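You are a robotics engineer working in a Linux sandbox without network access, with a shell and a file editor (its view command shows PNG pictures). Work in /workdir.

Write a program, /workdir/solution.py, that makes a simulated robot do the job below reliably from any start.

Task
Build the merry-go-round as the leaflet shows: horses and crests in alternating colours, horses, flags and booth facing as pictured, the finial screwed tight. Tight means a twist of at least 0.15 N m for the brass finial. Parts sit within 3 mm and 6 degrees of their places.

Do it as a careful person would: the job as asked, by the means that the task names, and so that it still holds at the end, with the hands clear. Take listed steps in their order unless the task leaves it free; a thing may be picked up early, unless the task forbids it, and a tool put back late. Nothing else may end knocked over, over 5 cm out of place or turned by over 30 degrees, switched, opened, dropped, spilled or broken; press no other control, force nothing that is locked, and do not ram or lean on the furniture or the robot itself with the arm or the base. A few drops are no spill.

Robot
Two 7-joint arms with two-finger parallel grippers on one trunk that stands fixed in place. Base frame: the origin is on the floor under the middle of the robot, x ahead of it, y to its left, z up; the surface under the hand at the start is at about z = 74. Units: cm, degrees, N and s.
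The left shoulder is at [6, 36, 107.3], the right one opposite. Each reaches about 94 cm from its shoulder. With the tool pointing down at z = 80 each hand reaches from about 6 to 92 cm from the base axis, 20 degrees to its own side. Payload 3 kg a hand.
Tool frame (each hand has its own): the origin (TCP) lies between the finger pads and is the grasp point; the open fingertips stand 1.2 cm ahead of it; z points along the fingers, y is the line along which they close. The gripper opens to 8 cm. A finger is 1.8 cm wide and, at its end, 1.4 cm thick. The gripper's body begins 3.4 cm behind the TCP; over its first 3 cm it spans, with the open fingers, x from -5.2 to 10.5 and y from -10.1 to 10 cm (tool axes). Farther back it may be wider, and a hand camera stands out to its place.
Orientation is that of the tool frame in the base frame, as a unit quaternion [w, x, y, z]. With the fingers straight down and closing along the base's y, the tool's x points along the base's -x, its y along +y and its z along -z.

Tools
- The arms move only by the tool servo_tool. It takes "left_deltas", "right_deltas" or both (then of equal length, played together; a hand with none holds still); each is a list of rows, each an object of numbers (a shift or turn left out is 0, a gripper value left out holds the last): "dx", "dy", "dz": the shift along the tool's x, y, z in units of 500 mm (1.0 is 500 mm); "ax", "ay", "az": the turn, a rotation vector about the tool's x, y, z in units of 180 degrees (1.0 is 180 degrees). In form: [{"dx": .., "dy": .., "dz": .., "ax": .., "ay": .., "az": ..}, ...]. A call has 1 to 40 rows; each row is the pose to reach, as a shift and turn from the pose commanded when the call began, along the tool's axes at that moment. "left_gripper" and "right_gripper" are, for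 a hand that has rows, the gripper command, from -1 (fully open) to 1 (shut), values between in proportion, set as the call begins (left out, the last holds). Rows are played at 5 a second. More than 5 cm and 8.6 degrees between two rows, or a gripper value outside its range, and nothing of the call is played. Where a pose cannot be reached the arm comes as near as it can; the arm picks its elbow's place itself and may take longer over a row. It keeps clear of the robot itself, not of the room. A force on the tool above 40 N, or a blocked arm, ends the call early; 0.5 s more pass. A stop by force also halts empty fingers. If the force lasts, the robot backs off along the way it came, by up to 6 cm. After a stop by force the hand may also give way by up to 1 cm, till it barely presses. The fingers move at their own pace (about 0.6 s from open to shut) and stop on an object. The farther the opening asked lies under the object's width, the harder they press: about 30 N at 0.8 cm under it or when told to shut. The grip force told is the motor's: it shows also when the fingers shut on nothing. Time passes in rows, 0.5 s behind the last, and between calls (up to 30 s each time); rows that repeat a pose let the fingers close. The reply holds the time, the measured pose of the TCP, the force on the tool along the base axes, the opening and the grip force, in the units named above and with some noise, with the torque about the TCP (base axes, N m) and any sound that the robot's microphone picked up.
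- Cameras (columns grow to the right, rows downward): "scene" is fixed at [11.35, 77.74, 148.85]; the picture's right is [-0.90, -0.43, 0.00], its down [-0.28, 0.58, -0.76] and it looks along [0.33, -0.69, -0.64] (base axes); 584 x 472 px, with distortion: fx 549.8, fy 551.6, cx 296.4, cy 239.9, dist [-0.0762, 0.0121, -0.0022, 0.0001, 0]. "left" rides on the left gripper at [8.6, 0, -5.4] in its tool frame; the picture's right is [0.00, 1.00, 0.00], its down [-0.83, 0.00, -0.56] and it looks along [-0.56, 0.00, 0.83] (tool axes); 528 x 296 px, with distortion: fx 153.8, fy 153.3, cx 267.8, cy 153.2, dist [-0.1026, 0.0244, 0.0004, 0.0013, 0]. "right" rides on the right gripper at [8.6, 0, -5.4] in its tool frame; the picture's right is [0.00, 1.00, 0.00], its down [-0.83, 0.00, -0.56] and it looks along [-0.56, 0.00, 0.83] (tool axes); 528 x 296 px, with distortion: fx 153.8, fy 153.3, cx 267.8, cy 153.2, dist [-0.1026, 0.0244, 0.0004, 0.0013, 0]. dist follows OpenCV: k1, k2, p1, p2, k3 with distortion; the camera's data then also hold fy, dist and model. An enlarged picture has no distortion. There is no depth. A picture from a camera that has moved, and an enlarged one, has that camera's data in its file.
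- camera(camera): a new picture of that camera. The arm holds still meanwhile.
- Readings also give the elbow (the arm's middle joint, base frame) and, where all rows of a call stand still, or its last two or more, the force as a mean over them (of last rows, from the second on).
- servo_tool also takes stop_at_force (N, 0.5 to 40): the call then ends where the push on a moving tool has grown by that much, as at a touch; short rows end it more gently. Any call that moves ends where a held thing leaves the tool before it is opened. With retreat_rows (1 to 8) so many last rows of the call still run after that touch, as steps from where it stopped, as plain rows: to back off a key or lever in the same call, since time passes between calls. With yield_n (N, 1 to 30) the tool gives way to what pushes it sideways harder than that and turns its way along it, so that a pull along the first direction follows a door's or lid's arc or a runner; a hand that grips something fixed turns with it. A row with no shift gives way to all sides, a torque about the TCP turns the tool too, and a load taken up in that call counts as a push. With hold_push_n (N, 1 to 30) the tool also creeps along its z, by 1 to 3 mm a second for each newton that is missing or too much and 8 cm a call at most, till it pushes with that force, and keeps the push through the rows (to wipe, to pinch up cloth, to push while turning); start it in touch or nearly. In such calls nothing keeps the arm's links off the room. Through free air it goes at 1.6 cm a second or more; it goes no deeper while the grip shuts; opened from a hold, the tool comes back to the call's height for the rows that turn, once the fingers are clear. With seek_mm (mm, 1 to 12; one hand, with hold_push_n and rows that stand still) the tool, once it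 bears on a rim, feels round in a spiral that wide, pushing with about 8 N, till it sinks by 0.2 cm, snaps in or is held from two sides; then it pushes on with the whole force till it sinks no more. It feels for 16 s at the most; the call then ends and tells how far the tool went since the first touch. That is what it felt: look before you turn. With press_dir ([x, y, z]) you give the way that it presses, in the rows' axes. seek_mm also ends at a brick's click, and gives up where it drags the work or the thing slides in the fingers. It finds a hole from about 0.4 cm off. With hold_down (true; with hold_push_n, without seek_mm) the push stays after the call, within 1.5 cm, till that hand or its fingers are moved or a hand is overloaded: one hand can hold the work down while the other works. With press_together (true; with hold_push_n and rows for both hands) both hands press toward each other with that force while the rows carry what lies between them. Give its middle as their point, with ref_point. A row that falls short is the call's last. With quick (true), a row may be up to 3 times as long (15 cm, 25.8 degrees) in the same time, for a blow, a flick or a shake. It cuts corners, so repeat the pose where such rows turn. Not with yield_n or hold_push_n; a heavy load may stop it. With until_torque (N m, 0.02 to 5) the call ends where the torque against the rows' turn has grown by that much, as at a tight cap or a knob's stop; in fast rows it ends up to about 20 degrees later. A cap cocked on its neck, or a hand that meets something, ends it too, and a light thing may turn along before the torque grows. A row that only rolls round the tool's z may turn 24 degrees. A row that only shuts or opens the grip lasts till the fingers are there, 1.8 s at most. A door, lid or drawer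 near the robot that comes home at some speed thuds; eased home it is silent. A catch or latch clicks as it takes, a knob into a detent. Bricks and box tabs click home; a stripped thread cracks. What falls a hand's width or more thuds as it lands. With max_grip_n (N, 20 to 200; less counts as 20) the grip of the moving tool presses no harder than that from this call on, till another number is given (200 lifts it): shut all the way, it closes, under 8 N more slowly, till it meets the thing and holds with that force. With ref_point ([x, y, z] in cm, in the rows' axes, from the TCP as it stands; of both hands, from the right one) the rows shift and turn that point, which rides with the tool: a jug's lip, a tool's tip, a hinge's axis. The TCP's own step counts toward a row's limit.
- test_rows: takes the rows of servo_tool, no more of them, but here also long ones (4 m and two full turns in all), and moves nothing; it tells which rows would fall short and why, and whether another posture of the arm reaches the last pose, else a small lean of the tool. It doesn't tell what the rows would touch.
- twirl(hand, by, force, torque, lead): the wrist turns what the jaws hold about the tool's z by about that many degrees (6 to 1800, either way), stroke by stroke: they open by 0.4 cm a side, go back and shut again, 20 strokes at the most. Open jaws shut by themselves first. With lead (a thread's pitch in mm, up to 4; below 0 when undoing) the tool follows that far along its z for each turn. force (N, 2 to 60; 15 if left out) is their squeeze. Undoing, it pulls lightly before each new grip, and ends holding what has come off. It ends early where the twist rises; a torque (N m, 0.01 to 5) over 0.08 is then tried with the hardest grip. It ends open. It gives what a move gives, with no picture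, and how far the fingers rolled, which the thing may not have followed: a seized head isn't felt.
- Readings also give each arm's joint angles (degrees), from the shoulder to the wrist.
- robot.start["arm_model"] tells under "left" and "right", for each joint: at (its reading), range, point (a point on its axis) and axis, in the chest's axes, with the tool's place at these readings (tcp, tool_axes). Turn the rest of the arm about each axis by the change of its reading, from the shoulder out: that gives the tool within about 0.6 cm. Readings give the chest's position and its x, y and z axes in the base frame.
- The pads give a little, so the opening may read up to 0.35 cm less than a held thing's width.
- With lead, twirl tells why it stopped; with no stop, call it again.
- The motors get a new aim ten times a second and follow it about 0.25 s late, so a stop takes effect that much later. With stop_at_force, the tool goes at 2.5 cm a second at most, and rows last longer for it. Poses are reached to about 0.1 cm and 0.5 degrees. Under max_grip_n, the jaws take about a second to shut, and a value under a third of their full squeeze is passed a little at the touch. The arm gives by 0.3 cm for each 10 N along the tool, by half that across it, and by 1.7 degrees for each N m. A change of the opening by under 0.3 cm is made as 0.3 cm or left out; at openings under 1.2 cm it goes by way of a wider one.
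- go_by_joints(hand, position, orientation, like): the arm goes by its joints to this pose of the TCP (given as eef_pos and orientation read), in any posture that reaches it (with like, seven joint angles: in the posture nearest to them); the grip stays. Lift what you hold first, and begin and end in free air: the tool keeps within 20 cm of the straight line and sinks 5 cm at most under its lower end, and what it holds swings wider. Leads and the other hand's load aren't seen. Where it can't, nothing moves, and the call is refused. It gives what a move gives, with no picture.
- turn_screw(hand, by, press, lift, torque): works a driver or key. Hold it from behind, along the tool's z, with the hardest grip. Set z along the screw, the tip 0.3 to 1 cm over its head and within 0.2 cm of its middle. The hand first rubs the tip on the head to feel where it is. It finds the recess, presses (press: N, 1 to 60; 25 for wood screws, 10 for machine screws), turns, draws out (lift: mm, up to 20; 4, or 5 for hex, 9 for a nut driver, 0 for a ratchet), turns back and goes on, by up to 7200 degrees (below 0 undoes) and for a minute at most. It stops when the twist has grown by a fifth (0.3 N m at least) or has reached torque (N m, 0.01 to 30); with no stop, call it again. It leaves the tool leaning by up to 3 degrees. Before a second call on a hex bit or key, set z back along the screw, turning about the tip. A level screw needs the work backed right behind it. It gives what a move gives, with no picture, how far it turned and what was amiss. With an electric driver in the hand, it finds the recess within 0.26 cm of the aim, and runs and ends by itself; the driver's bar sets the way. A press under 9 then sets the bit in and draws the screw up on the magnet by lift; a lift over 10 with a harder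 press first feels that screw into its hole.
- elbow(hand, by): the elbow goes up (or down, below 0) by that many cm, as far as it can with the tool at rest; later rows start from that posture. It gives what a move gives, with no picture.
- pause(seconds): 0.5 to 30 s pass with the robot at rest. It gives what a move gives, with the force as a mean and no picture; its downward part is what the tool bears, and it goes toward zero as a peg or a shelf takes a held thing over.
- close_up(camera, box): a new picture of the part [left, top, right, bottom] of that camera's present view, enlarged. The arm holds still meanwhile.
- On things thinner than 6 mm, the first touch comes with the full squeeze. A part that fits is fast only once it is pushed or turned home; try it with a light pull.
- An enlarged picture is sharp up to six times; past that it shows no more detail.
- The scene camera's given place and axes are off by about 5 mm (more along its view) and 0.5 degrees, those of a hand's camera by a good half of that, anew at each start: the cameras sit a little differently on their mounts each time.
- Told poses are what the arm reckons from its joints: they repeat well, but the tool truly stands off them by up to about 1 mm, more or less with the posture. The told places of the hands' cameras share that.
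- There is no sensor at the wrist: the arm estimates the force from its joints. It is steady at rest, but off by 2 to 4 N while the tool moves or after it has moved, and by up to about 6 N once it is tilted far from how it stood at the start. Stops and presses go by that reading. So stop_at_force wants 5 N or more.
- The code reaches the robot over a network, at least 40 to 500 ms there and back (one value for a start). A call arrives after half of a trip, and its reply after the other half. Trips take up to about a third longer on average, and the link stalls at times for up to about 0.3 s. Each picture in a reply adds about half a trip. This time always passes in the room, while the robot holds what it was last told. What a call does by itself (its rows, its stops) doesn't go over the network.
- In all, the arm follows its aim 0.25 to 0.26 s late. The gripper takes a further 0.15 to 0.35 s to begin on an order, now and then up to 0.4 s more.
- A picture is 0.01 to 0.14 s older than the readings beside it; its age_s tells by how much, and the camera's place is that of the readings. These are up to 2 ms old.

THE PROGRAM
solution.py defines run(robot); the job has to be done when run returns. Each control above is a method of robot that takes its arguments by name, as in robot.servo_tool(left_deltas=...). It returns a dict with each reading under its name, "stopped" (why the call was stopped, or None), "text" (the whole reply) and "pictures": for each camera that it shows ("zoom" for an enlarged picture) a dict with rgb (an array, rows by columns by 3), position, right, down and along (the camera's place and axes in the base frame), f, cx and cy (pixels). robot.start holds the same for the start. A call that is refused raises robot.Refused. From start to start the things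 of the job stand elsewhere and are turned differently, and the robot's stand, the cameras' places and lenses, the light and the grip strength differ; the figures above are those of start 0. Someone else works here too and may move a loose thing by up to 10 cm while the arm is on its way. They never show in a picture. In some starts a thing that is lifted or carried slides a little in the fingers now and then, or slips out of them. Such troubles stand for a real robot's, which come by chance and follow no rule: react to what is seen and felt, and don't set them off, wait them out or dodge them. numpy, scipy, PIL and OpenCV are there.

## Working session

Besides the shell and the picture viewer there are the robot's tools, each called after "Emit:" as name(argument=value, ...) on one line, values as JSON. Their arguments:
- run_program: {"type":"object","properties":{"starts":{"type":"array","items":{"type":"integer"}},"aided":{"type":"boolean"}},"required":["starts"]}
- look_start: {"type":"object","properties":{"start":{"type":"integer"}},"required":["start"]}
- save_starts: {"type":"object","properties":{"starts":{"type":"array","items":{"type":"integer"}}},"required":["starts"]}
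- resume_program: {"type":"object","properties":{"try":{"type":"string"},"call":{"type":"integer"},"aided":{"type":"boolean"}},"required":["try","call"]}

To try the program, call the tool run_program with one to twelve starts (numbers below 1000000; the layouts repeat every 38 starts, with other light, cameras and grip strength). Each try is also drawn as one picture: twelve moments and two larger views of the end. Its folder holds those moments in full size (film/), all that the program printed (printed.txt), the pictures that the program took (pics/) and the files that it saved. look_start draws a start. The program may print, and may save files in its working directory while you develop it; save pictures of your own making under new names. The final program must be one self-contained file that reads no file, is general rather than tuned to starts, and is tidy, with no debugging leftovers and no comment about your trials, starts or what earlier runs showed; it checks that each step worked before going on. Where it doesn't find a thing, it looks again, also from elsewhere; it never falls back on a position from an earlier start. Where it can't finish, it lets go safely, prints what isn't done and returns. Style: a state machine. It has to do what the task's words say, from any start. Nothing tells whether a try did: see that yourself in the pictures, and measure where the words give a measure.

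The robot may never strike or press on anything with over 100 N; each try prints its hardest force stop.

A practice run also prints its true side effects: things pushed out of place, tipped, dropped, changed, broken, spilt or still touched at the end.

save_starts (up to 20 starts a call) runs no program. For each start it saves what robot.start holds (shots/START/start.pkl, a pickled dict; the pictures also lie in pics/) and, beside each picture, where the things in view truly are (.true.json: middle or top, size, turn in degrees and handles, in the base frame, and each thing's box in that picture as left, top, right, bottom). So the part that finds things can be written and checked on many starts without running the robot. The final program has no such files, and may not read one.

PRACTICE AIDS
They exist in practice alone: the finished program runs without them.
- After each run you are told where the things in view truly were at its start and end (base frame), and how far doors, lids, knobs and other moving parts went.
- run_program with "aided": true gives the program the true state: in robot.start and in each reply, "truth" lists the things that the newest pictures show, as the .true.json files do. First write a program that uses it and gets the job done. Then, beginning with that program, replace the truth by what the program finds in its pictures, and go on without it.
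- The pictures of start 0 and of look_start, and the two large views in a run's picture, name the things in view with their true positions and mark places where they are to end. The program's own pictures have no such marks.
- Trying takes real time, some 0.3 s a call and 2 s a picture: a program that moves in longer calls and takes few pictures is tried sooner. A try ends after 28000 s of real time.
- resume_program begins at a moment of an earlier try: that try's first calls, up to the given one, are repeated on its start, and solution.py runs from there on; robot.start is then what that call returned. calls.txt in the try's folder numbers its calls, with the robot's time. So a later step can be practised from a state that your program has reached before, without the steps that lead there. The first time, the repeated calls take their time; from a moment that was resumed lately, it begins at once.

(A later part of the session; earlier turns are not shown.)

```bash
cd /workdir && cat src/40_world.py
```

```text
# ---------------------------------------------------------------- what stands where

# By how much a pose may be off, as shifts and turns in the base axes.
ROUGH = (0.6, 0.6, 0.15, 1.5, 1.5, 8)
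CLOSE = (0.2, 0.2, 0.1, 0.5, 0.5, 2)


@dataclass(eq=False)
class Thing:
    """A thing that has been seen. Its carrier, if any, is an arm or another thing."""
    kind: Kind
    local: np.ndarray
    carrier: object = None

    @property
    def pose(self):
        return self.local if self.carrier is None else self.carrier.pose @ self.local

    @pose.setter
    def pose(self, pose):
        self.local = pose if self.carrier is None else inv(self.carrier.pose) @ pose

    @property
    def middle(self):
        return carry(self.pose, self.kind.shape.middle)

    @property
    def skin(self):
        return carry(self.pose, self.kind.shape.skin)

    def pass_to(self, carrier):
        pose, self.carrier = self.pose, carrier
        self.pose = pose

    @property
    def root(self):
        return self.carrier.root if isinstance(self.carrier, Thing) else self

    def rides_on(self, carrier):
        return self is carrier or self.carrier is carrier or (
            isinstance(self.carrier, Thing) and self.carrier.rides_on(carrier))


class World:
    """The table and all that has been seen on it."""

    def __init__(self, table):
        self.table = table
        self.things = []
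        self.clutter = np.zeros((0, 3))

    def add(self, kind, pose):
        self.things.append(Thing(kind, pose))
        return self.things[-1]

    def all_of(self, *kinds):
        return [thing for thing in self.things if thing.kind in kinds]

    def level(self, points):
        """The height of the table or the mat under each point."""
        flat = np.array(points, float)[..., :2]
        heights = np.full(flat.shape[:-1], self.table)
        for mat in self.all_of(MAT):
            inside = np.abs((flat - mat.pose[:2, 3]) @ mat.pose[:2, :2]).max(-1) < MAT_SIDE / 2
            heights = np.where(inside, self.table + MAT_HEIGHT, heights)
        return heights

    def cover(self, view, middle, radius, without=()):
        """The triangles that may stand between a camera and a ball."""
        eye = view.camera[:3, 3]
        ray, triangles = middle - eye, [carry(view.tool, hand_triangles(view.gap))] if view.gap is not None else []
        for thing in self.things:
            pose = view.tool @ thing.local if isinstance(thing.carrier, Arm) else thing.pose
            offset = carry(pose, thing.kind.shape.middle) - eye
            in_line = norm(np.clip(offset @ ray / (ray @ ray), 0, 1) * ray - offset) < thing.kind.shape.radius + radius
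            if in_line and thing.kind is not MAT and thing not in without:
                triangles.append(carry(pose, thing.kind.shape.triangles))
        return np.concatenate([np.zeros((0, 3, 3)), *triangles])

    def sightings(self, shape, pose, views, without=()):
        """The views that may show a shape, each with what may hide it."""
        middle = carry(pose, shape.middle)
        return [(shape, view, self.cover(view, middle, shape.radius + 1, without)) for view in views
                if view.frames(middle, -0.7 * shape.radius * view.scale(middle))]

    def measure(self, shape, pose, views, spread, without=(), **options):
        return fit(self.sightings(shape, pose, views, without), pose, spread, **options)

    def group(self, thing):
        return [other for other in self.things if other.rides_on(thing)]

    def locate(self, thing, views, spread, poses=None, alone=False, keep=True, **options):
        """Measures a thing, alone or with all that rides on it, and keeps the pose if it is credible.

        Of several poses to begin with, the first is preferred where the views cannot tell.
        """
        group = [thing] if alone else self.group(thing)
        shape = joined(other.kind.shape.at(inv(thing.pose) @ other.pose) for other in group)
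        fits = [self.measure(shape, pose, views, spread, group, **options) for pose in poses or [thing.pose]]
        found = max(fits, key=lambda other: other.merit + 0.04 * (other is fits[0]))
        if keep and found.is_fair:
            thing.pose = found.pose
        return found

    def recognise(self, kind, pose, views, without=()):
        """The kind of this form whose paint is seen at a pose; the given one where that is unclear."""
        def evidence(other):
            found = self.measure(other.shape, pose, views, [0.01] * 6, without, tries=0)
            return found.paint * found.dabs + 2 * (other is kind)

        return max(family_of(kind), key=evidence)

    def paint_peaks(self, kind, rest, views, centre, reach):
        """The places round a centre where a kind's paints show and stand out, with their scores."""
        shape = kind.shape
        step = max(shape.radius / 12, 0.25)
        rim, half = int(1.2 * shape.radius / step) + 6, int(reach / step)
        axis = step * np.arange(-half - rim, half + rim + 1)
        places = (grid(axis, axis) + centre[:2]).reshape(len(axis), len(axis), 2)
        ground = self.level(places)
        paints = sorted(set(shape.paints) & {PAINT[name] for name in kind.marks})

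        @lru_cache(None)
        def layer(paint, height):
            points = np.dstack([places, ground + height * step])
            total, weight = 0.0, 0.5
            for view in views:
                seen = view.frames(points) * view.scale(centre)
                total += seen * view.feature(view.level(centre, 0.7 * step), view.project(points), 2 + paint)
                weight += seen
            return total / weight

        def share(paint, points):
            cells = np.rint(points / step).astype(int) + (rim, rim, 0)
            return np.mean([layer(paint, z)[x:x + 2 * half + 1, y:y + 2 * half + 1] for x, y, z in cells], axis=0)

        def score(yaw):
            marks = carry(turn(z=yaw) @ rest, shape.dabs)
            return np.exp(np.mean([np.log(share(paint, marks[shape.paints == paint]) + 0.1) for paint in paints], 0))

        scores = np.max([score(yaw) for yaw in range(0, 360, 15)], axis=0) - 0.1
        around = np.c_[ring(1.2 * shape.radius + 1, 12), np.full(12, carry(rest, shape.middle)[2])]
        scores *= 1 - min((share(paint, around) for paint in paints), key=np.mean)
        peaks = (scores >= maximum_filter(scores, 9)) & (scores > 0.15)
        return list(zip(scores[peaks], places[rim:-rim, rim:-rim][peaks]))

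    def settle(self, kind, rest, place, views):
        """The best fit of a thing that rests near a place, turned any way."""
        shape, base = kind.shape, shift(*place, float(self.level(place)))
        sightings = self.sightings(shape, base @ rest, views)
        if not sightings:
            return Fit()
        slack = max(shape.radius / 10, 0.35)
        spread = np.array([slack, slack, 0.2, 2.0, 2.0, 8]) / np.repeat([1, max(shape.radius / 8, 1)], 3)
        steps = RANDOM.normal(size=(300, 6)) * spread * (1, 1, 0, 0, 0, 1)
        trials = []
        for yaw in np.arange(0, kind.period if tilt_of(rest) < 1 else 360, 2.5 * spread[5]):
            problem = posing(sightings, base @ turn(z=yaw) @ rest, spread)
            values, score = problem.best_step(np.zeros(6), steps, slack / 2)
            trials.append((score, problem.poses_for(values)[0]))
        trials.sort(key=lambda trial: -trial[0])
        spread *= 0.5, 0.5, 1, 1, 1, 0.5
        found = best(fit(sightings, pose, spread, tries=1) for _, pose in trials[:3])
        if found.edges < 0.35:
            return found
        middle = shift(*carry(found.pose, shape.middle))
        poses = [middle @ turn(z=180) @ inv(middle) @ found.pose, *kind.mistakable(found.pose)]
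        return best([found, *(fit(sightings, pose, spread, tries=1) for pose in poses)])

    def is_taken(self, place):
        return any(np.linalg.norm(thing.skin[:, :2] - place[:2], axis=1).min() < 0.6
                   for thing in self.things if thing.kind.grips and not isinstance(thing.carrier, Arm))

    def gather(self, kinds, count, views, centre, reach):
        """Adds so many things of one form from round a centre, as far as they are seen."""
        added, doubtful = [], []

        def add(kind, found):
            if len(added) < count and not self.is_taken(carry(found.pose, kind.shape.middle)):
                added.append(self.add(self.recognise(kind, found.pose, views), found.pose))

        for rest in kinds[0].rests():
            peaks = [(score, place, kind) for kind in kinds if len(added) < count
                     for score, place in self.paint_peaks(kind, rest, views, centre, reach)]
            peaks.sort(key=lambda peak: -peak[0])
            free = (peak for peak in peaks if len(added) < count and not self.is_taken(peak[1]))
            for _, place, kind in islice(free, 2 * (count - len(added)) + 3):
                found = self.settle(kind, rest, place, views)
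                if found.is_sure:
                    add(kind, found)
                elif found.is_fair:
                    doubtful.append((kind, found))
        for kind, found in sorted(doubtful, key=lambda guess: -guess[1].merit):
            add(kind, found)
        for thing in added:
            if thing.kind.holder and tilt_of(thing.pose) < 10 and not self.holder_of(thing):
                self.add(thing.kind.holder, standing(*thing.pose[:3, 3], yaw_of(thing.pose)))
        return added

    def holder_of(self, thing):
        return next((holder for holder in self.all_of(thing.kind.holder)
                     if norm(holder.pose[:3, 3] - thing.pose[:3, 3]) < 1), None)

    def find_clutter(self, views, centre):
        """Takes for an obstacle what stands beside the mat and is brightly coloured in every view."""
        axis, heights = np.arange(-36, 36.1, 1.5), np.arange(1, 17, 1.5)
        places = grid(axis, axis) + centre[:2]
        known = cKDTree(np.concatenate([thing.skin[:, :2] for thing in self.things]))
        places = places[known.query(places)[0] > 2]
        points = np.array([np.c_[places, np.full(len(places), self.table + z)] for z in heights])
        framed = np.array([view.frames(points) for view in views])
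        plain = np.array([sum(view.feature(1, view.project(points), 2 + PAINT[name]) for name in ("wood", "grey"))
                          for view in views])
        solid = (framed.sum(0) >= 3) & ((framed * plain).max(0) < 0.6)
        self.clutter = np.concatenate([self.clutter, points[np.logical_and.accumulate(solid)]])


def find_cast(views, plinth):
    """By how much a camera's hues are off, from the plinth's paints."""
    offsets, usual = [], np.array([samples[0] for samples in PAINTS.values()])
    for view in views:
        sight = Sight(PLINTH.shape, plinth.pose, view, np.zeros((0, 3, 3)))
        columns, rows = np.rint(view.project(sight.dabs)).astype(int).T
        offsets.extend(hues(view.rgb[rows, columns]) - usual[sight.paints])
    return np.median(offsets, axis=0)


def find_mount(world, plinth, views, pad_view):
    """Fits where a camera sits on its hand, together with the plinth's pose. Changes the views."""
    if len(world.sightings(PLINTH.shape, plinth.pose, views)) < max(len(views), 2):
        return MOUNT, Fit()
    pads = [(pad_shape(pad_view.gap), pad_view, np.zeros((0, 3, 3)))]
    seen = fit(pads, pad_view.tool, (0.3, 0.3, 0.3, 0.1, 0.1, 0.1), tries=4).pose
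    mount = inv(seen) @ pad_view.camera
    for view in (*views, pad_view):
        view.mount = mount
    sightings = world.sightings(PLINTH.shape, plinth.pose, views, [plinth])
    start = fit(sightings, plinth.pose, (0.5, 0.5, 0.4, 0.1, 0.1, 1.5)).pose

    def poses_for(values):
        poses = [start @ twist(values[:6])] * len(views) + [pad_view.tool]
        return [view.camera @ inv(twist(values[6:])) @ inv(view.camera) @ pose
                for view, pose in zip((*views, pad_view), poses)]

    spread = (0.3, 0.3, 0.3, 0.05, 0.05, 1, 0.15, 0.15, 0.15, 0.4, 0.4, 0.4)
    found = Problem(sightings + pads, poses_for, spread).adjust(np.zeros(12), (6, 4, 2.5, 2))
    found.pose = start @ twist(found.values[:6])
    return mount @ twist(found.values[6:]), found
```

```bash
cd /workdir && cat src/50_plan.py
```

```text
# ---------------------------------------------------------------- planning

class Room:
    """Tells how far a hand, its wrist and its load keep from the things round them."""

    FAR = 3.0

    def __init__(self, world, without=()):
        things = [thing for thing in world.things if thing.kind is not MAT and thing not in without]
        clouds = [(thing.skin, 0.6 if thing.kind is LEAFLET else 0.0) for thing in things] + [(world.clutter, 0.7)]
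        self.points = np.concatenate([cloud for cloud, _ in clouds])
        self.padding = np.concatenate([np.full(len(cloud), padding) for cloud, padding in clouds])
        self.tree, self.level = cKDTree(self.points), world.level

    def of_balls(self, middles, radius):
        distance, index = self.tree.query(middles, distance_upper_bound=radius + self.FAR)
        gaps = distance - np.r_[self.padding, 0][index]
        return min(gaps.min(), (middles[:, 2] - self.level(middles)).min()) - radius

    def of_hand(self, tool, gap):
        local = carry(inv(tool), self.points)
        close = (np.abs(local - (3, 0, -11)) < np.add((9, 10.5, 13), self.FAR)).all(1)
        local, padding, least = local[close], self.padding[close], self.FAR
        for pose, half, radius in finger_boxes(gap) + PALM + BRACKETS:
            core = np.subtract(half, radius)
            outside = np.abs((local - pose[:3, 3]) @ pose[:3, :3]) - core
            gaps = np.linalg.norm(np.maximum(outside, 0), axis=1) + np.minimum(outside.max(1), 0) - padding
            corners = carry(tool @ pose, CORNERS * core)
            least = min(least, gaps.min(initial=np.inf) - radius, (corners[:, 2] - self.level(corners)).min() - radius)
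        return least

    def of_wrist(self, chain, joints):
        points = chain.forward(joints)[1]
        return self.of_balls(points[4] + np.outer((0, 0.2, 0.4), points[3] - points[4]), 6.5)

    def of_both(self, tool, gap, load):
        spare = self.of_hand(tool, gap)
        return spare if load is None else min(spare, self.of_balls(carry(tool @ load.local, load.kind.shape.skin), 0))


CORNERS = grid((-1, 1), (-1, 1), (-1, 1))


def drawn_back(tool, by):
    return tool @ shift(z=-by)


@dataclass
class Path:
    """Poses of the tool with the arm's joints at each."""
    poses: list
    postures: list
    strain: float = 0.0

    def on_to(self, chain, *stops):
        """This path continued through stops, turning whichever way round suits the wrist; or None."""
        path = self
        for stop in stops:
            if near(path.poses[-1], stop, 0.01, 0.05):
                continue
            options = []
            for long_way in (False, True):
                leg = between(path.poses[-1], stop, 3.5, 7.5, long_way)
                postures = chain.trace(leg, path.postures[-1])
                if postures:
                    strain = chain.strain(postures[-1]) + 0.2 * long_way
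                    options.append(Path(path.poses + leg, path.postures + postures, max(path.strain, strain)))
                    if strain < 0.2:
                        break
            if not options:
                return None
            path = min(options, key=lambda option: option.strain)
        return path


def find_route(world, arm, goal, gap, load=None):
    """The lowest way to a pose that keeps clear of everything."""
    room = Room(world, [load])
    ends = [(tool, room.of_both(tool, gap, load)) for tool in (arm.aim, goal)]

    def is_clear(tool, joints):
        wanted = min(1.5, *(spare - 0.2 + 0.05 * apart(tool, end)[0] for end, spare in ends))
        return room.of_both(tool, gap, load) >= wanted and room.of_wrist(arm.chain, joints) > 0

    for lift, back, inward in sorted(product((0, 2, 4, 7, 11, 16, 22), (0, 6), (0, 10)), key=sum):
        first, last = drawn_back(arm.aim, back), drawn_back(goal, back)
        height = max(first[2, 3], last[2, 3]) + lift
        high = [shift(-inward, 0, height - tool[2, 3]) @ tool for tool in (first, last)]
        path = Path([arm.aim], [arm.joints]).on_to(arm.chain, first, *high, last, goal)
        if path and all(map(is_clear, path.poses[1:], path.postures[1:])):
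            return path.poses[1:] + [goal]
    return None


def viewpoint(point, distance, yaw, lean=0.0):
    """The tool's pose for its camera to look at a point from a distance."""
    camera = pointing_down(0, 0, 0, yaw, lean) @ MOUNT
    return shift(*(point - camera[:3, 3] - distance * camera[:3, 2])) @ camera @ inv(MOUNT)


def ball(middle, radius):
    return middle + radius * np.r_[np.eye(3), -np.eye(3)]


@dataclass(eq=False)
class Seat:
    """A place for a kind of part: on the part in another seat, or else in the base frame."""
    kind: Kind
    local: np.ndarray
    base: "Seat" = None
    thing: Thing = None
    entry: float = None
    attempts: int = 0
    is_new: bool = True      # not yet inspected
    is_off: bool = False     # found to be wrong, and past mending

    def __post_init__(self):
        self.entry = self.kind.entry if self.entry is None else self.entry

    @property
    def pose(self):
        return self.local if self.base is None else self.base.thing.pose @ self.local

    @property
    def either_way(self):
        return [self.pose, self.pose @ turn(z=180)]

    def holds(self, pose, distance=0.25, angle=4.5):
        return any(near(other, self.pose, distance, angle) for other in self.kind.alike(pose))

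    def take(self, thing):
        thing.pose = min(thing.kind.alike(thing.pose), key=lambda pose: apart(pose, self.pose)[1])
        thing.pass_to(self.base.thing)
        self.thing = thing


def leaflet_seats(plinth):
    """The seats in the order of the leaflet's steps."""
    platform, column = Seat(PLATFORM, shift(z=2.2), plinth), Seat(COLUMN, shift(z=4.4), plinth)
    deck, canopy = Seat(DECK, shift(z=6.4), column), Seat(CANOPY, shift(z=6.9), column)
    return [platform, *(Seat(HORSES[k % 2], local, platform) for k, local in enumerate(HORSE_SEATS)),
            column, deck, *(Seat(CRESTS[k % 2], local, deck) for k, local in enumerate(CREST_SEATS)),
            canopy, Seat(FINIAL, shift(z=3.5), canopy),
            Seat(BOOTH, BOOTH_SEAT, plinth), *(Seat(FLAG, local, plinth) for local in FLAG_SEATS)]


HOVER = 6.0
# Joint angles of the right arm at rest: with its elbow up, then swung outwards and inwards.
POSTURES = np.array([(-7, -15, -11, 143, -3, 52, -16), (59, -48, -71, 139, -49, 70, 18), (66, -64, -72, 137, -59, 82, 25),
                     (-94, -44, 69, 139, 45, 67, -52), (-101, -58, 72, 138, 56, 78, -60)], float)


def rest_pose(arm):
    return pointing_down(48, 50 * SIDE[arm.name], 102)


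def rest_postures(arm):
    mirror = np.array([-SIDE[arm.name], 1] * 4)[:7]
    return [arm.chain.follow(rest_pose(arm), posture * mirror) for posture in POSTURES]


def is_wound_up(arm):
    return np.abs(arm.joints[[0, 2]]).max() > 80


@dataclass
class Move:
    """One way to bring a thing to a seat. Of the poses in which it looks alike, it is taken in one."""
    thing: Thing
    start: np.ndarray
    grip: Grip
    seat: Seat
    cost: float
    arm: Arm = None
    posture: np.ndarray = None       # to be taken first, at rest
    views: list = None               # of the thing where it is picked up
    held: np.ndarray = None          # the thing's pose in the hand
    misses: int = 0
    strokes: int = 0
    slides: int = 0

    @property
    def pick(self):
        return self.start @ self.grip.pose

    @property
    def place(self):
        return self.seat.pose @ self.grip.pose

    @property
    def wide(self):
        return min(self.grip.width + 2.0, 8.0)

    @property
    def ajar(self):
        return max(self.grip.width + 0.9, 1.5)


def is_workable(tool):
    """Whether the tool points downwards and closes level."""
    return tool[2, 2] < -0.4 and abs(tool[2, 1]) < 0.15


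def turned_away(tool):
    """Grows from zero as the tool turns its camera from the robot's side."""
    return abs(wrap(yaw_of(tool) - 180)) / 400


class Planner:
    """Chooses the thing, the grip, the arm and its posture for a seat."""

    def __init__(self, world, arms, failed):
        self.world, self.arms, self.failed = world, arms, failed
        self.room_without = lru_cache(None)(lambda *things: Room(world, things))
        self.postures = lru_cache(None)(rest_postures)
        self.spares = {}

    def spare(self, room, tool, gap, lift=0.0):
        """The least room that the hand has at a pose, on its way back from there, and above it."""
        key = room, gap, (tool + 1e-6).round(2).tobytes()
        if key not in self.spares:
            poses = [drawn_back(tool, by) for by in (0, 1, 2, 4, HOVER)]
            poses += [raised(tool, by) for by in np.arange(lift, 0.5, -1.5)]
            self.spares[key] = Room.FAR
            for pose in poses:
                if self.spares[key] > 0:
                    self.spares[key] = min(self.spares[key], room.of_hand(pose, gap))
        return self.spares[key]

    def options(self, things, seats, loose=False):
        """The moves that leave room for the hand, cheapest first, each with the cost of its tightness."""
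        moves = []
        for thing in things:
            picks = [(start, grip, start @ grip.pose) for start in thing.kind.alike(thing.pose)
                     for grip in thing.kind.grips if (loose or not grip.loose) and is_workable(start @ grip.pose)]
            for (start, grip, pick), (seat, cost) in product(picks, seats):
                place = seat.pose @ grip.pose
                if is_workable(place):
                    looks_outwards = seat.base and seat.local[:2, 3] @ (seat.local @ grip.pose)[:2, 0] < -1
                    cost += grip.cost + turned_away(pick) + turned_away(place) + 0.6 * bool(looks_outwards)
                    cost += 0.01 * (pick[0, 3] + norm(pick[:3, 3] - place[:3, 3]))
                    moves.append(Move(thing, start, grip, seat, cost))
        for move in sorted(moves, key=lambda move: move.cost):
            spare = self.spare(self.room_without(), move.pick, move.wide)
            if spare > 0.15:
                room = self.room_without(move.thing)
                spare = min(spare, self.spare(room, move.place, move.ajar, move.seat.entry + 2.5))
            if spare > 0.15:
                yield move, 1.5 * max(0.8 - spare, 0) + 8 * max(0.4 - spare, 0)

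    def strain(self, move, chain, path):
        """How hard a move is on an arm that begins with a path; infinite if it cannot make it."""
        strain = 0.0
        for tool, room in ((move.pick, self.room_without()), (move.place, self.room_without(move.thing))):
            path = path.on_to(chain, raised(tool, 10), drawn_back(tool, HOVER), tool)
            if path is None or room.of_wrist(chain, path.postures[-1]) < 0.5:
                return np.inf
            strain += chain.strain(path.postures[-1])
            path = path.on_to(chain, raised(tool, 10))
            if path is None:
                return np.inf
        return strain + path.strain

    def beginnings(self, move):
        """The arms and postures that may begin a move, as (cost, arm, posture)."""
        for arm in self.arms:
            if not any(other is arm and near(pick, move.pick, 1, 4) for other, pick in self.failed):
                across = 0.04 * max(-SIDE[arm.name] * (move.pick[1, 3] + move.place[1, 3]), 0)
                yield across + 0.5 * is_wound_up(arm), arm, None
                for number, posture in enumerate(self.postures(arm)):
                    yield across + 0.4 + 0.1 * number, arm, posture

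    def choose(self, things, seats, loose=False):
        chosen, least = None, np.inf
        for move, tightness in islice(self.options(things, seats, loose), 30):
            if move.cost > least - 0.15:
                break
            for cost, arm, posture in sorted(self.beginnings(move), key=lambda beginning: beginning[0]):
                cost += move.cost + tightness
                if cost < least - 0.15:
                    path = Path([arm.aim], [arm.joints]) if posture is None else Path([rest_pose(arm)], [posture])
                    cost += self.strain(move, arm.chain, path)
                    if cost < least:
                        chosen, least = replace(move, arm=arm, posture=posture, cost=cost), cost
        return chosen

    def resting_places(self, thing, goal):
        """Where a thing may be put down to be gripped anew, each with the cost of going on from there."""
        world, kind = self.world, thing.kind

        def onward(pose):
            options = self.options([Thing(kind, pose)], [(goal, 0.0)])
            return next((move.cost + tightness for move, tightness in options), 6.0)

        if kind.holder:
            taken = [world.holder_of(other) for other in world.all_of(*family_of(kind))]
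            seats = [Seat(kind, local, Seat(holder.kind, holder.pose, thing=holder))
                     for holder in world.all_of(kind.holder) if holder not in taken
                     for local in holder.kind.alike(np.eye(4))]
            return [(seat, onward(seat.pose)) for seat in seats]
        room, steps = self.room_without(thing), np.arange(-9, 9.1, 3)
        places = np.concatenate([carry(mat.pose, grid(steps, steps, [MAT_HEIGHT])) for mat in world.all_of(MAT)])
        free = np.minimum(room.tree.query(places + (0, 0, 3))[0], 12)
        awkward = 0.1 * np.linalg.norm(places - thing.middle, axis=1) + 0.5 * np.maximum(52 - places[:, 0], 0)
        lies, seats = tilt_of(thing.pose) > 45, []
        for place, yaw in product(places[np.argsort(awkward - free)[:2]], range(0, 360, 30)):
            upright = standing(*place, yaw)
            cost = onward(upright)
            poses = [(upright, cost)]
            if lies:
                poses += [(upright @ turn(*tilt, 0), cost + 0.5) for tilt in ring(10, 4)]
                poses += [(upright @ shift(*-thing.middle) @ thing.pose, 9.0)]
            seats += [(Seat(kind, raised(pose, place[2] - kind.shape.lowest(pose)), entry=0.0), cost)
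                      for pose, cost in poses]
        return seats

    def facing_places(self, plinth):
        """Where the plinth may stand, near where it is, with its front to the robot."""
        room, seats = self.room_without(plinth), []
        for offset in grid((-2, 0, 2), (-2, 0, 2), (0,)):
            pose = standing(*(plinth.middle + offset), -90) @ shift(*-PLINTH.shape.middle)
            skin = carry(pose, PLINTH.shape.skin)
            spare = room.tree.query(skin)[0].min()
            if spare > 0.7 and np.all(self.world.level(skin) == self.world.table):
                seats.append((Seat(PLINTH, pose), 0.2 * norm(offset) + 0.3 * max(3 - spare, 0)))
        return seats

    def move_to(self, seat, things):
        """A move straight to the seat, or else one that stands a thing up better."""
        move = self.choose(things, [(seat, 0.0)])
        for thing in things:
            move = move or self.choose([thing], self.resting_places(thing, seat), loose=True)
        return move
```

```bash
cd /workdir && cat src/60_job.py
```

```text
# ---------------------------------------------------------------- the job

class State(Enum):
    FIND_PLINTH = auto()
    CALIBRATE = auto()
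    SURVEY = auto()
    SEARCH = auto()
    PLAN = auto()
    APPROACH = auto()
    GRASP = auto()
    LIFT = auto()
    CARRY = auto()
    ALIGN = auto()
    INSERT = auto()
    SCREW = auto()
    REGRIP = auto()
    PUT_BACK = auto()
    RELEASE = auto()
    CHECK = auto()
    INSPECT = auto()
    FINISH = auto()
    DONE = auto()


# By how much a held part may be off, in the tool's axes: as it was gripped, and after it has slid.
GRIPPED = (0.08, 0.03, 0.08, 0.5, 1.0, 1.0)
SLID = (0.4, 0.05, 0.4, 1.0, 8.0, 2.0)
# The play of a part in its seat, and how it may stand there when it has just been let go.
SEATED = (0.05, 0.05, 0.05, 0.5, 0.5, 2.0)
LET_GO = (0.15, 0.15, 0.15, 4.0, 2.5, 3.0)
# Where a camera looks at the table from, as (distance, yaw, lean), the best stands first.
STANDS = [(38, -50, 10), (40, 0, 14), (38, 50, 10), (30, 0, -12), (34, 100, 0), (34, -100, 0),
          (32, 40, -15), (32, -40, -15), (34, -150, -5)]
MOST_ATTEMPTS = 12
PITCH, STROKE, MOST_STROKES = 0.1, 240, 18


class Job:
    def __init__(self, robot):
        self.robot, readings = robot, dict(robot.start)
        self.arms = {name: Arm(robot, name, readings) for name in SIDE}
        self.world = World(74.0)
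        self.plinth = Seat(PLINTH, np.eye(4), entry=0.0)
        self.seats = leaflet_seats(self.plinth)
        self.move = None         # the move under way
        self.failed = []         # arms and grips that came to nothing
        self.missing = None      # the kind to search for, and where to begin
        self.is_tight = False

    def run(self):
        state = State.FIND_PLINTH
        while state is not State.DONE:
            try:
                state = getattr(self, state.name.lower())()
            except self.robot.Refused as refusal:
                print("refused:", refusal)
                state = State.DONE if state is State.FINISH else State.FINISH
        self.report()

    def report(self):
        undone = [seat.kind.name for seat in self.seats if seat.thing is None or seat.is_off]
        print("Not done: " + ", ".join(undone) if undone else "The merry-go-round is built and its finial is tight.")

    # ---- getting about

    def load_of(self, arm):
        return next((thing for thing in self.world.things if thing.carrier is arm), None)

    def travel(self, arm, goal, gap=None):
        """Takes a hand to a pose by a clear route, with the other arm out of the way."""
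        for other in self.arms.values():
            if other is not arm:
                self.park(other)
        return self.fly(arm, goal, gap)

    def fly(self, arm, goal, gap=None):
        route = find_route(self.world, arm, goal, max(arm.gap, gap or 0), self.load_of(arm))
        return route is not None and not arm.play(route, gap)

    def park(self, arm, posture=None):
        """Takes an arm to its rest, and there into a given posture or out of a wound-up one."""
        pose = rest_pose(arm)
        if (near(arm.aim, pose, 1, 5) or self.fly(arm, pose)) and (posture is not None or is_wound_up(arm)):
            posture = rest_postures(arm)[0] if posture is None else posture
            with suppress(self.robot.Refused):
                arm.act("go_by_joints", position=pose[:3, 3].tolist(), orientation=[0, 0, 1, 0], like=posture.tolist())

    def visit(self, arm, stands, count, gap=None):
        """Takes a hand to the first so many of these poses that are free and in reach, one by one."""
        load = self.load_of(arm)
        room = Room(self.world, [load])
        return islice((stand for stand in stands
                       if room.of_both(stand, 8.0, load) > 1.5 and self.travel(arm, stand, gap)), count)

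    def look_round(self, arm, centre, reach, count):
        """Enlarged and wide pictures, by turns, of the table round a centre."""
        stands = [viewpoint(centre, distance, yaw * SIDE[arm.name], lean) for distance, yaw, lean in STANDS]
        square = centre + grid((-reach, reach), (-reach, reach), (0,))
        return [view for _ in self.visit(arm, stands, count, 8.0)
                for view in (arm.look_closely(square, 1.0), arm.look())]

    def look_down_on(self, arm, thing):
        """One more picture of a thing, from above and from another side."""
        stands = [viewpoint(thing.middle, distance, yaw_of(arm.aim) - 180 + side)
                  for distance, side in product((18, 24, 30), (35, -35, 80, -80))]
        return [arm.look_closely(thing.skin, 1.6) for _ in self.visit(arm, stands, 1)]

    def arm_for(self, point):
        return self.arms["left" if point[1] > self.plinth.thing.middle[1] else "right"]

    # ---- finding things

    def find_plinth(self):
        self.plinth.attempts += 1
        pictures, ahead, found = self.robot.start["pictures"], np.array([60, 0, self.world.table]), []
        if not self.world.things:
            views = [scene_view(pictures["scene"])] + [arm.view_of(pictures[name]) for name, arm in self.arms.items()]
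            found = self.world.gather([PLINTH], 1, views, ahead, 35)
        self.world.things = found
        for arm in self.arms.values():
            found = found or self.world.gather([PLINTH], 1, self.look_round(arm, ahead + (0, 0, 8), 24, 3), ahead, 35)
        if not found or self.plinth.attempts > 3:
            return State.FINISH
        self.plinth.thing = found[0]
        self.world.add(LEAFLET, standing(*(found[0].middle[:2] + (17, 0)), self.world.table, -90))
        return State.CALIBRATE

    def calibrate(self):
        """Finds, by the plinth and the finger pads, how each camera sits and how it tints colours."""
        world, plinth = self.world, self.plinth.thing
        for name, arm in self.arms.items():
            stands = [viewpoint(plinth.middle, 24, yaw * SIDE[name]) for yaw in (55, -10, -85, 20, -45, 100, -130)]
            views = [arm.look_closely(plinth.skin, 1.1) for _ in self.visit(arm, stands, 3, 5.0)]
            pads = arm.look_closely(carry(arm.pose, pad_shape(arm.gap).ends))
            mount, found = find_mount(world, plinth, views, pads)
            if not found.is_sure:
                return State.FIND_PLINTH
            plinth.pose = standing(*found.pose[:3, 3], yaw_of(found.pose))
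            arm.mount, arm.cast, world.table = mount, find_cast(views, plinth), found.pose[2, 3]
        return State.SURVEY

    def survey(self):
        """Finds the leaflet, and on both sides of the plinth the mat with the parts."""
        world, middle = self.world, self.plinth.thing.middle
        centres = {name: np.array([middle[0] - 1, middle[1] + 30 * side, world.table]) for name, side in SIDE.items()}
        views = {name: self.look_round(self.arms[name], centres[name], 16, 4) for name in ("right", "left")}
        leaflet = world.all_of(LEAFLET)[0]
        world.locate(leaflet, views["left"][1::2] + views["right"][1::2],
                     (3, 5, 0.2, 0.3, 0.3, 7), [shift(2) @ leaflet.pose], tries=6)
        for name, centre in centres.items():
            for kinds, count in KIT[name]:
                world.gather(kinds, count, views[name], centre, 12 if MAT in kinds else 25)
            world.find_clutter(views[name], centre)
        return State.PLAN

    def search(self):
        """Looks for the parts of one form: where one was last, then on the mats and round the plinth."""
        world, (kind, last) = self.world, self.missing
        kinds = family_of(kind)
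        count = next(count for kit in KIT.values() for others, count in kit if kind in others)
        for centre in [last, *(thing.middle for thing in world.all_of(MAT)), self.plinth.thing.middle]:
            centre = np.r_[centre[:2], world.table]
            views = self.look_round(self.arm_for(centre), centre, 14, 4)
            for thing in world.all_of(*kinds):
                in_sight = thing.carrier is None and norm(thing.middle - centre) < 18
                if in_sight and not world.locate(thing, views, ROUGH, thing.kind.mistakable(thing.pose)).is_fair:
                    world.things.remove(thing)
                elif in_sight:
                    thing.kind = world.recognise(thing.kind, thing.pose, views, [thing])
            world.gather(kinds, count - len(world.all_of(*kinds)), views, centre, 20)
            if len(world.all_of(*kinds)) == count:
                break
        return State.PLAN

    def lose(self, thing):
        self.missing = thing.kind, thing.middle
        return State.SEARCH

    # ---- choosing the next move

    def free(self, kind):
        return [thing for thing in self.world.all_of(kind) if thing.carrier is None]

    def next_seat(self):
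        """The first empty seat, after counting in each part that has been seen to sit in its own."""
        for seat in self.seats:
            for thing in self.free(seat.kind):
                if seat.thing is None and seat.holds(thing.pose) and (seat.kind is not FINIAL or self.is_tight):
                    seat.take(thing)
            if seat.thing is None:
                return seat
        return None

    def plan(self):
        seat, plinth = self.next_seat(), self.plinth.thing
        if (seat is None or seat.kind is COLUMN) and any(other.thing and other.is_new for other in self.seats):
            return State.INSPECT
        if seat is None or seat.attempts >= MOST_ATTEMPTS:
            return State.FINISH
        seat.attempts += 1
        planner, self.move = Planner(self.world, self.arms.values(), self.failed), None
        if seat is self.seats[0] and abs(wrap(yaw_of(plinth.pose) + 90)) > 15 and seat.attempts < 4:
            self.move = planner.choose([plinth], planner.facing_places(plinth))
        things = self.free(seat.kind)
        strays = [thing for thing in things if norm((thing.middle - plinth.middle)[:2]) < 12]
        self.move = self.move or planner.move_to(seat, strays) or planner.move_to(seat, things)
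        if self.move:
            return State.APPROACH
        self.failed, self.missing = [], (seat.kind, things[0].middle if things else plinth.middle)
        return State.SEARCH

    # ---- picking a part up

    def approach(self):
        """Hovers over the part and makes sure of what and where it is."""
        move, world = self.move, self.world
        arm, thing = move.arm, move.thing
        thing.pose = move.start
        if move.posture is not None:
            self.park(arm, move.posture)
        if not self.travel(arm, drawn_back(move.pick, HOVER), move.wide):
            self.failed.append((arm, move.pick))
            return State.PLAN
        move.views = [arm.look_closely(thing.skin, 1.3)]
        if is_low(move.views[0]):
            move.views += self.look_down_on(arm, thing)
        if not world.locate(thing, move.views, ROUGH, thing.kind.mistakable(thing.pose)).is_fair:
            return State.FIND_PLINTH if thing.kind is PLINTH else self.lose(thing)
        thing.kind = world.recognise(thing.kind, thing.pose, move.views, [thing])
        if thing.kind is not move.seat.kind or not near(move.start, thing.pose, 0.5, 6):
            return State.PLAN
        move.start = thing.pose
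        return State.GRASP if len(move.views) == 1 or self.travel(arm, drawn_back(move.pick, HOVER)) else State.PLAN

    def grasp(self):
        move, world = self.move, self.world
        arm, thing, pick = move.arm, move.thing, move.pick
        stopped = arm.move(drawn_back(pick, 3), pick, step=0.5, stop_at_force=8)
        views = [arm.look_closely(thing.skin)]
        if not stopped and world.locate(thing, views, CLOSE).is_fair:
            if is_low(views[0]):
                world.locate(thing, views + move.views, CLOSE)
            holder = world.holder_of(thing)
            if holder and tilt_of(thing.pose) < 3:
                holder.pose = standing(*thing.pose[:3, 3], yaw_of(thing.pose))
            if self.take_hold():
                is_on_stud = thing.kind is FINIAL and move.seat.base and apart(thing.pose, move.seat.pose)[0] < 0.7
                return State.SCREW if is_on_stud else State.LIFT
            arm.set_gap(move.wide)
        arm.move(drawn_back(pick, HOVER), step=1.0)
        return State.PLAN

    def take_hold(self):
        """Shuts the fingers, which draw the part into their middle; tells whether they hold it."""
        move, arm, thing = self.move, self.move.arm, self.move.thing
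        arm.set_gap(0.0)
        if abs(arm.gap - move.grip.width + 0.12) > 0.3:
            return False
        offset = untwist(inv(move.grip.pose) @ inv(thing.pose) @ arm.pose) * (1, 0, 1, 0, 1, 0)
        move.held = inv(move.grip.pose @ twist(offset))
        thing.carrier, thing.local = arm, move.held
        return True

    def is_held(self):
        return self.move.arm.gap > self.move.grip.width - 0.35

    def find_in_hand(self, views):
        """Measures the held part anew; tells whether it is seen there."""
        move, thing = self.move, self.move.thing
        thing.local, options = move.held, {"frame": views[-1].tool @ shift(z=0.4), "poses": [move.arm.pose @ move.held]}
        found = self.world.locate(thing, views, GRIPPED, **options)
        if found.edges < 0.72:
            slid = self.world.locate(thing, views, SLID, keep=False, **options)
            if slid.is_fair and slid.edges > found.edges + 0.07:
                found, thing.pose = slid, slid.pose
        if not near(move.held, thing.local, 0.2, 3):
            move.held = thing.local
        return found.is_fair and self.is_held()

    def lift(self):
        arm, thing = self.move.arm, self.move.thing
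        arm.move(raised(arm.aim, 1.2), step=0.3)
        arm.move(raised(arm.aim, 1.8), step=0.8)
        return State.CARRY if self.find_in_hand([arm.look_closely(thing.skin)]) else State.PUT_BACK

    # ---- bringing it to its seat

    def over_seat(self, height):
        """The tool's pose that holds the part so high above its seat."""
        return raised(self.move.seat.pose, height) @ inv(self.move.thing.local)

    def height(self):
        return self.move.thing.pose[2, 3] - self.move.seat.pose[2, 3]

    def find_base(self, views):
        """Measures the carousel or the holder as a whole, and then the part that bears the seat."""
        base = self.move.seat.base.thing
        root = base.root
        level = standing(*root.pose[:2, 3], self.world.level(root.middle), yaw_of(root.pose))
        fits = [self.world.locate(root, views, CLOSE, [level], frame=level)]
        if len(self.world.group(root)) > 1:
            fits.append(self.world.locate(base, views, SEATED, alone=base is root))
        return best(fits).is_fair

    def carry(self):
        """A wide part hides its seat from the camera, so that is looked at from both sides first."""
        arm, thing, seat = self.move.arm, self.move.thing, self.move.seat
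        if seat.base and thing.kind in DISCS:
            above = self.over_seat(seat.entry + 6)
            sides = sorted((-16, 16), key=lambda side: apart(above @ shift(y=side), arm.aim))
            stands = [above @ shift(x, side, z) for x, z in ((-3, 0), (3, -5)) for side in sides]
            views = [arm.look_closely(ball(seat.pose[:3, 3], 6), 1.0) for _ in self.visit(arm, stands, 2)]
            if not self.find_base(views):
                return State.PUT_BACK
        arrived = self.is_held() and self.travel(arm, self.over_seat(seat.entry + 2.5))
        return State.ALIGN if arrived else State.PUT_BACK

    def align(self):
        arm, thing, seat = self.move.arm, self.move.thing, self.move.seat
        if thing.kind is FINIAL and seat.base:
            back = self.wind_back()
            self.move.held = thing.local = thing.local @ turn(z=-back)
        for height in (seat.entry + 0.6, seat.entry + 0.3):
            views = [arm.look_closely(np.r_[thing.skin, ball(seat.pose[:3, 3], 4)], 1.0)]
            if not self.find_in_hand(views) or seat.base and thing.kind not in DISCS and not self.find_base(views):
                return State.PUT_BACK
            arm.move(self.over_seat(height), step=0.5, angle=3, stop_at_force=8)
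        return State.INSERT

    def push_down(self):
        """Lowers the part, going on from wherever a bevel has nudged it, until it is home or stuck."""
        arm, last = self.move.arm, np.inf
        while 0.12 < self.height() < last - 0.08:
            last = self.height()
            arm.move(raised(arm.aim, -last - 0.1), step=0.15, stop_at_force=8)

    def insert(self):
        move, arm, seat = self.move, self.move.arm, self.move.seat
        self.push_down()
        if move.thing.kind is FINIAL and seat.base:
            return State.SCREW
        if self.height() > 0.25 and seat.base:
            arm.play([arm.aim] * 3, hold_push_n=9, seek_mm=3, press_dir=(-arm.aim[2, :3]).tolist())
            self.push_down()
        if self.height() < 0.35:
            return State.RELEASE
        move.misses += 1
        arm.move(self.over_seat(seat.entry + 2.5), step=0.5)
        return State.CARRY if move.misses < 3 else State.PUT_BACK

    def put_back(self):
        """Gives up a move: the part goes back to where it was taken, unless it has left the fingers."""
        move, arm, thing = self.move, self.move.arm, self.move.thing
        if self.is_held():
            self.failed.append((arm, move.pick))
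            move.seat = Seat(thing.kind, move.start)
            self.travel(arm, self.over_seat(move.seat.entry + 1))
        if self.is_held():
            self.push_down()
            return State.RELEASE
        thing.pass_to(None)
        arm.set_gap(move.ajar)
        return State.FIND_PLINTH if thing.kind is PLINTH else self.lose(thing)

    def release(self):
        arm = self.move.arm
        self.move.thing.pass_to(None)
        arm.set_gap(self.move.ajar)
        arm.move(drawn_back(arm.aim, 2), drawn_back(arm.aim, HOVER), step=1.0)
        return State.CHECK

    def check(self):
        """Measures how the part has come to rest; where that is in doubt, also from above."""
        arm, thing, seat = self.move.arm, self.move.thing, self.move.seat
        views = [arm.look_closely(np.r_[thing.skin, ball(seat.pose[:3, 3], 4)], 1.1)]
        for again in (False, True):
            if again:
                views += self.look_down_on(arm, thing)
            if seat.base:
                self.find_base(views)
                found = self.world.locate(thing, views, LET_GO, seat.either_way, frame=seat.pose, tries=4)
            else:
                upright = standing(*seat.pose[:3, 3], yaw_of(seat.pose))
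                found = self.world.locate(thing, views, ROUGH, [seat.pose if tilt_of(seat.pose) > 45 else upright])
            if found.is_fair and seat.holds(thing.pose):
                break
        return State.PLAN if found.is_fair else State.FIND_PLINTH if thing.kind is PLINTH else self.lose(thing)

    # ---- the finial

    def wind_back(self):
        """Rolls the wrist back far enough for a stroke; tells by how much."""
        arm = self.move.arm
        back = float(np.clip(arm.joints[6] - arm.chain.range[6, 1] + 30 + STROKE, 1, 300))
        for _ in range(2):
            arm.play([arm.aim @ turn(z=-back / 2 * min(row / 8, 1)) for row in range(1, 10)])
        return back

    def wind(self, by, **options):
        """Turns the finial about its axis, following the thread."""
        arm, axis = self.move.arm, shift(*self.move.thing.pose[:3, 3])
        angles = np.r_[np.linspace(0, by, int(abs(by) / 8) + 2)[1:], by]
        return arm.play([axis @ standing(0, 0, -PITCH * angle / 360, -angle) @ inv(axis) @ arm.aim
                         for angle in angles], **options)

    def fingers_slide(self):
        """Whether the finial's ribs stay behind as the shut fingers turn on a little."""
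        arm, thing = self.move.arm, self.move.thing
        before = arm.look_closely(thing.skin)
        self.wind(4)
        return rib_shift(before, arm.look_closely(thing.skin), thing.local) > 2.2

    def screw(self):
        """One stroke. The shut fingers slide on the finial only at well over the twist that is asked for."""
        move = self.move
        move.strokes += 1
        resists = self.wind(STROKE, until_torque=0.45) or self.height() < 0.2 and self.fingers_slide()
        move.slides = move.slides + 1 if resists else 0
        if not self.is_held():
            return State.PUT_BACK
        if move.slides >= 2 and self.height() < 0.2:
            self.is_tight = True
            self.wind(-4)        # the column goes back to the middle of its play
            return State.RELEASE
        if move.slides < 4 and move.strokes < MOST_STROKES:
            return State.REGRIP
        move.arm.act("twirl", by=-1800, lead=-10 * PITCH)
        move.strokes = move.slides = 0
        move.misses += 1
        return State.LIFT if move.arm.gap < move.grip.width + 0.2 and move.misses < 3 else State.RELEASE

    def regrip(self):
        move, arm, thing = self.move, self.move.arm, self.move.thing
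        thing.pass_to(None)
        arm.set_gap(move.ajar)
        self.wind_back()
        views = [arm.look_closely(np.r_[thing.skin, ball(move.seat.pose[:3, 3], 4)], 1.0)]
        self.find_base(views)
        if self.world.locate(thing, views, CLOSE).is_fair:
            thing.pose = standing(*thing.pose[:3, 3], yaw_of(arm.aim @ inv(move.grip.pose)))
            arm.move(thing.pose @ move.grip.pose, step=0.2)
            if self.take_hold():
                return State.SCREW
        return State.RELEASE

    # ---- the end

    def inspect(self):
        """Looks the carousel over from several sides; a part that is off and can be taken out is put in anew."""
        world, plinth = self.world, self.plinth.thing
        skin = np.concatenate([thing.skin for thing in world.group(plinth)])
        middle = (skin.min(0) + skin.max(0)) / 2
        arm = self.move.arm
        stands = [viewpoint(middle, distance, yaw, lean) for distance, lean in ((26, 25), (30, 10))
                  for yaw in (-70 * SIDE[arm.name], 0, 70 * SIDE[arm.name])]
        views = [arm.look_closely(skin, 1.05) for _ in self.visit(arm, stands, 3)]
        world.locate(plinth, views, CLOSE)
        for seat in self.seats:
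            if seat.thing is None or not seat.is_new:
                continue
            thing, seat.is_new = seat.thing, False
            found = world.locate(thing, views, LET_GO, seat.either_way, frame=seat.pose, alone=True, keep=False)
            seat.is_off = found.support > 60 and not (found.is_fair and seat.holds(found.pose, 0.3, 6))
            if seat.is_off and thing.kind is not FINIAL and world.group(thing) == [thing]:
                thing.pass_to(None)
                thing.pose = found.pose
                seat.thing, seat.is_off, seat.is_new = None, False, True
                return self.lose(thing)
        return State.PLAN

    def finish(self):
        """Sets down whatever is still held, and takes both hands clear."""
        for arm in self.arms.values():
            load = self.load_of(arm)
            if load:
                arm.move(raised(arm.aim, self.world.table - load.skin[:, 2].min()), step=0.5, stop_at_force=8)
                self.release()
        for arm in self.arms.values():
            self.park(arm)
        return State.DONE


def run(robot):
    Job(robot).run()
```

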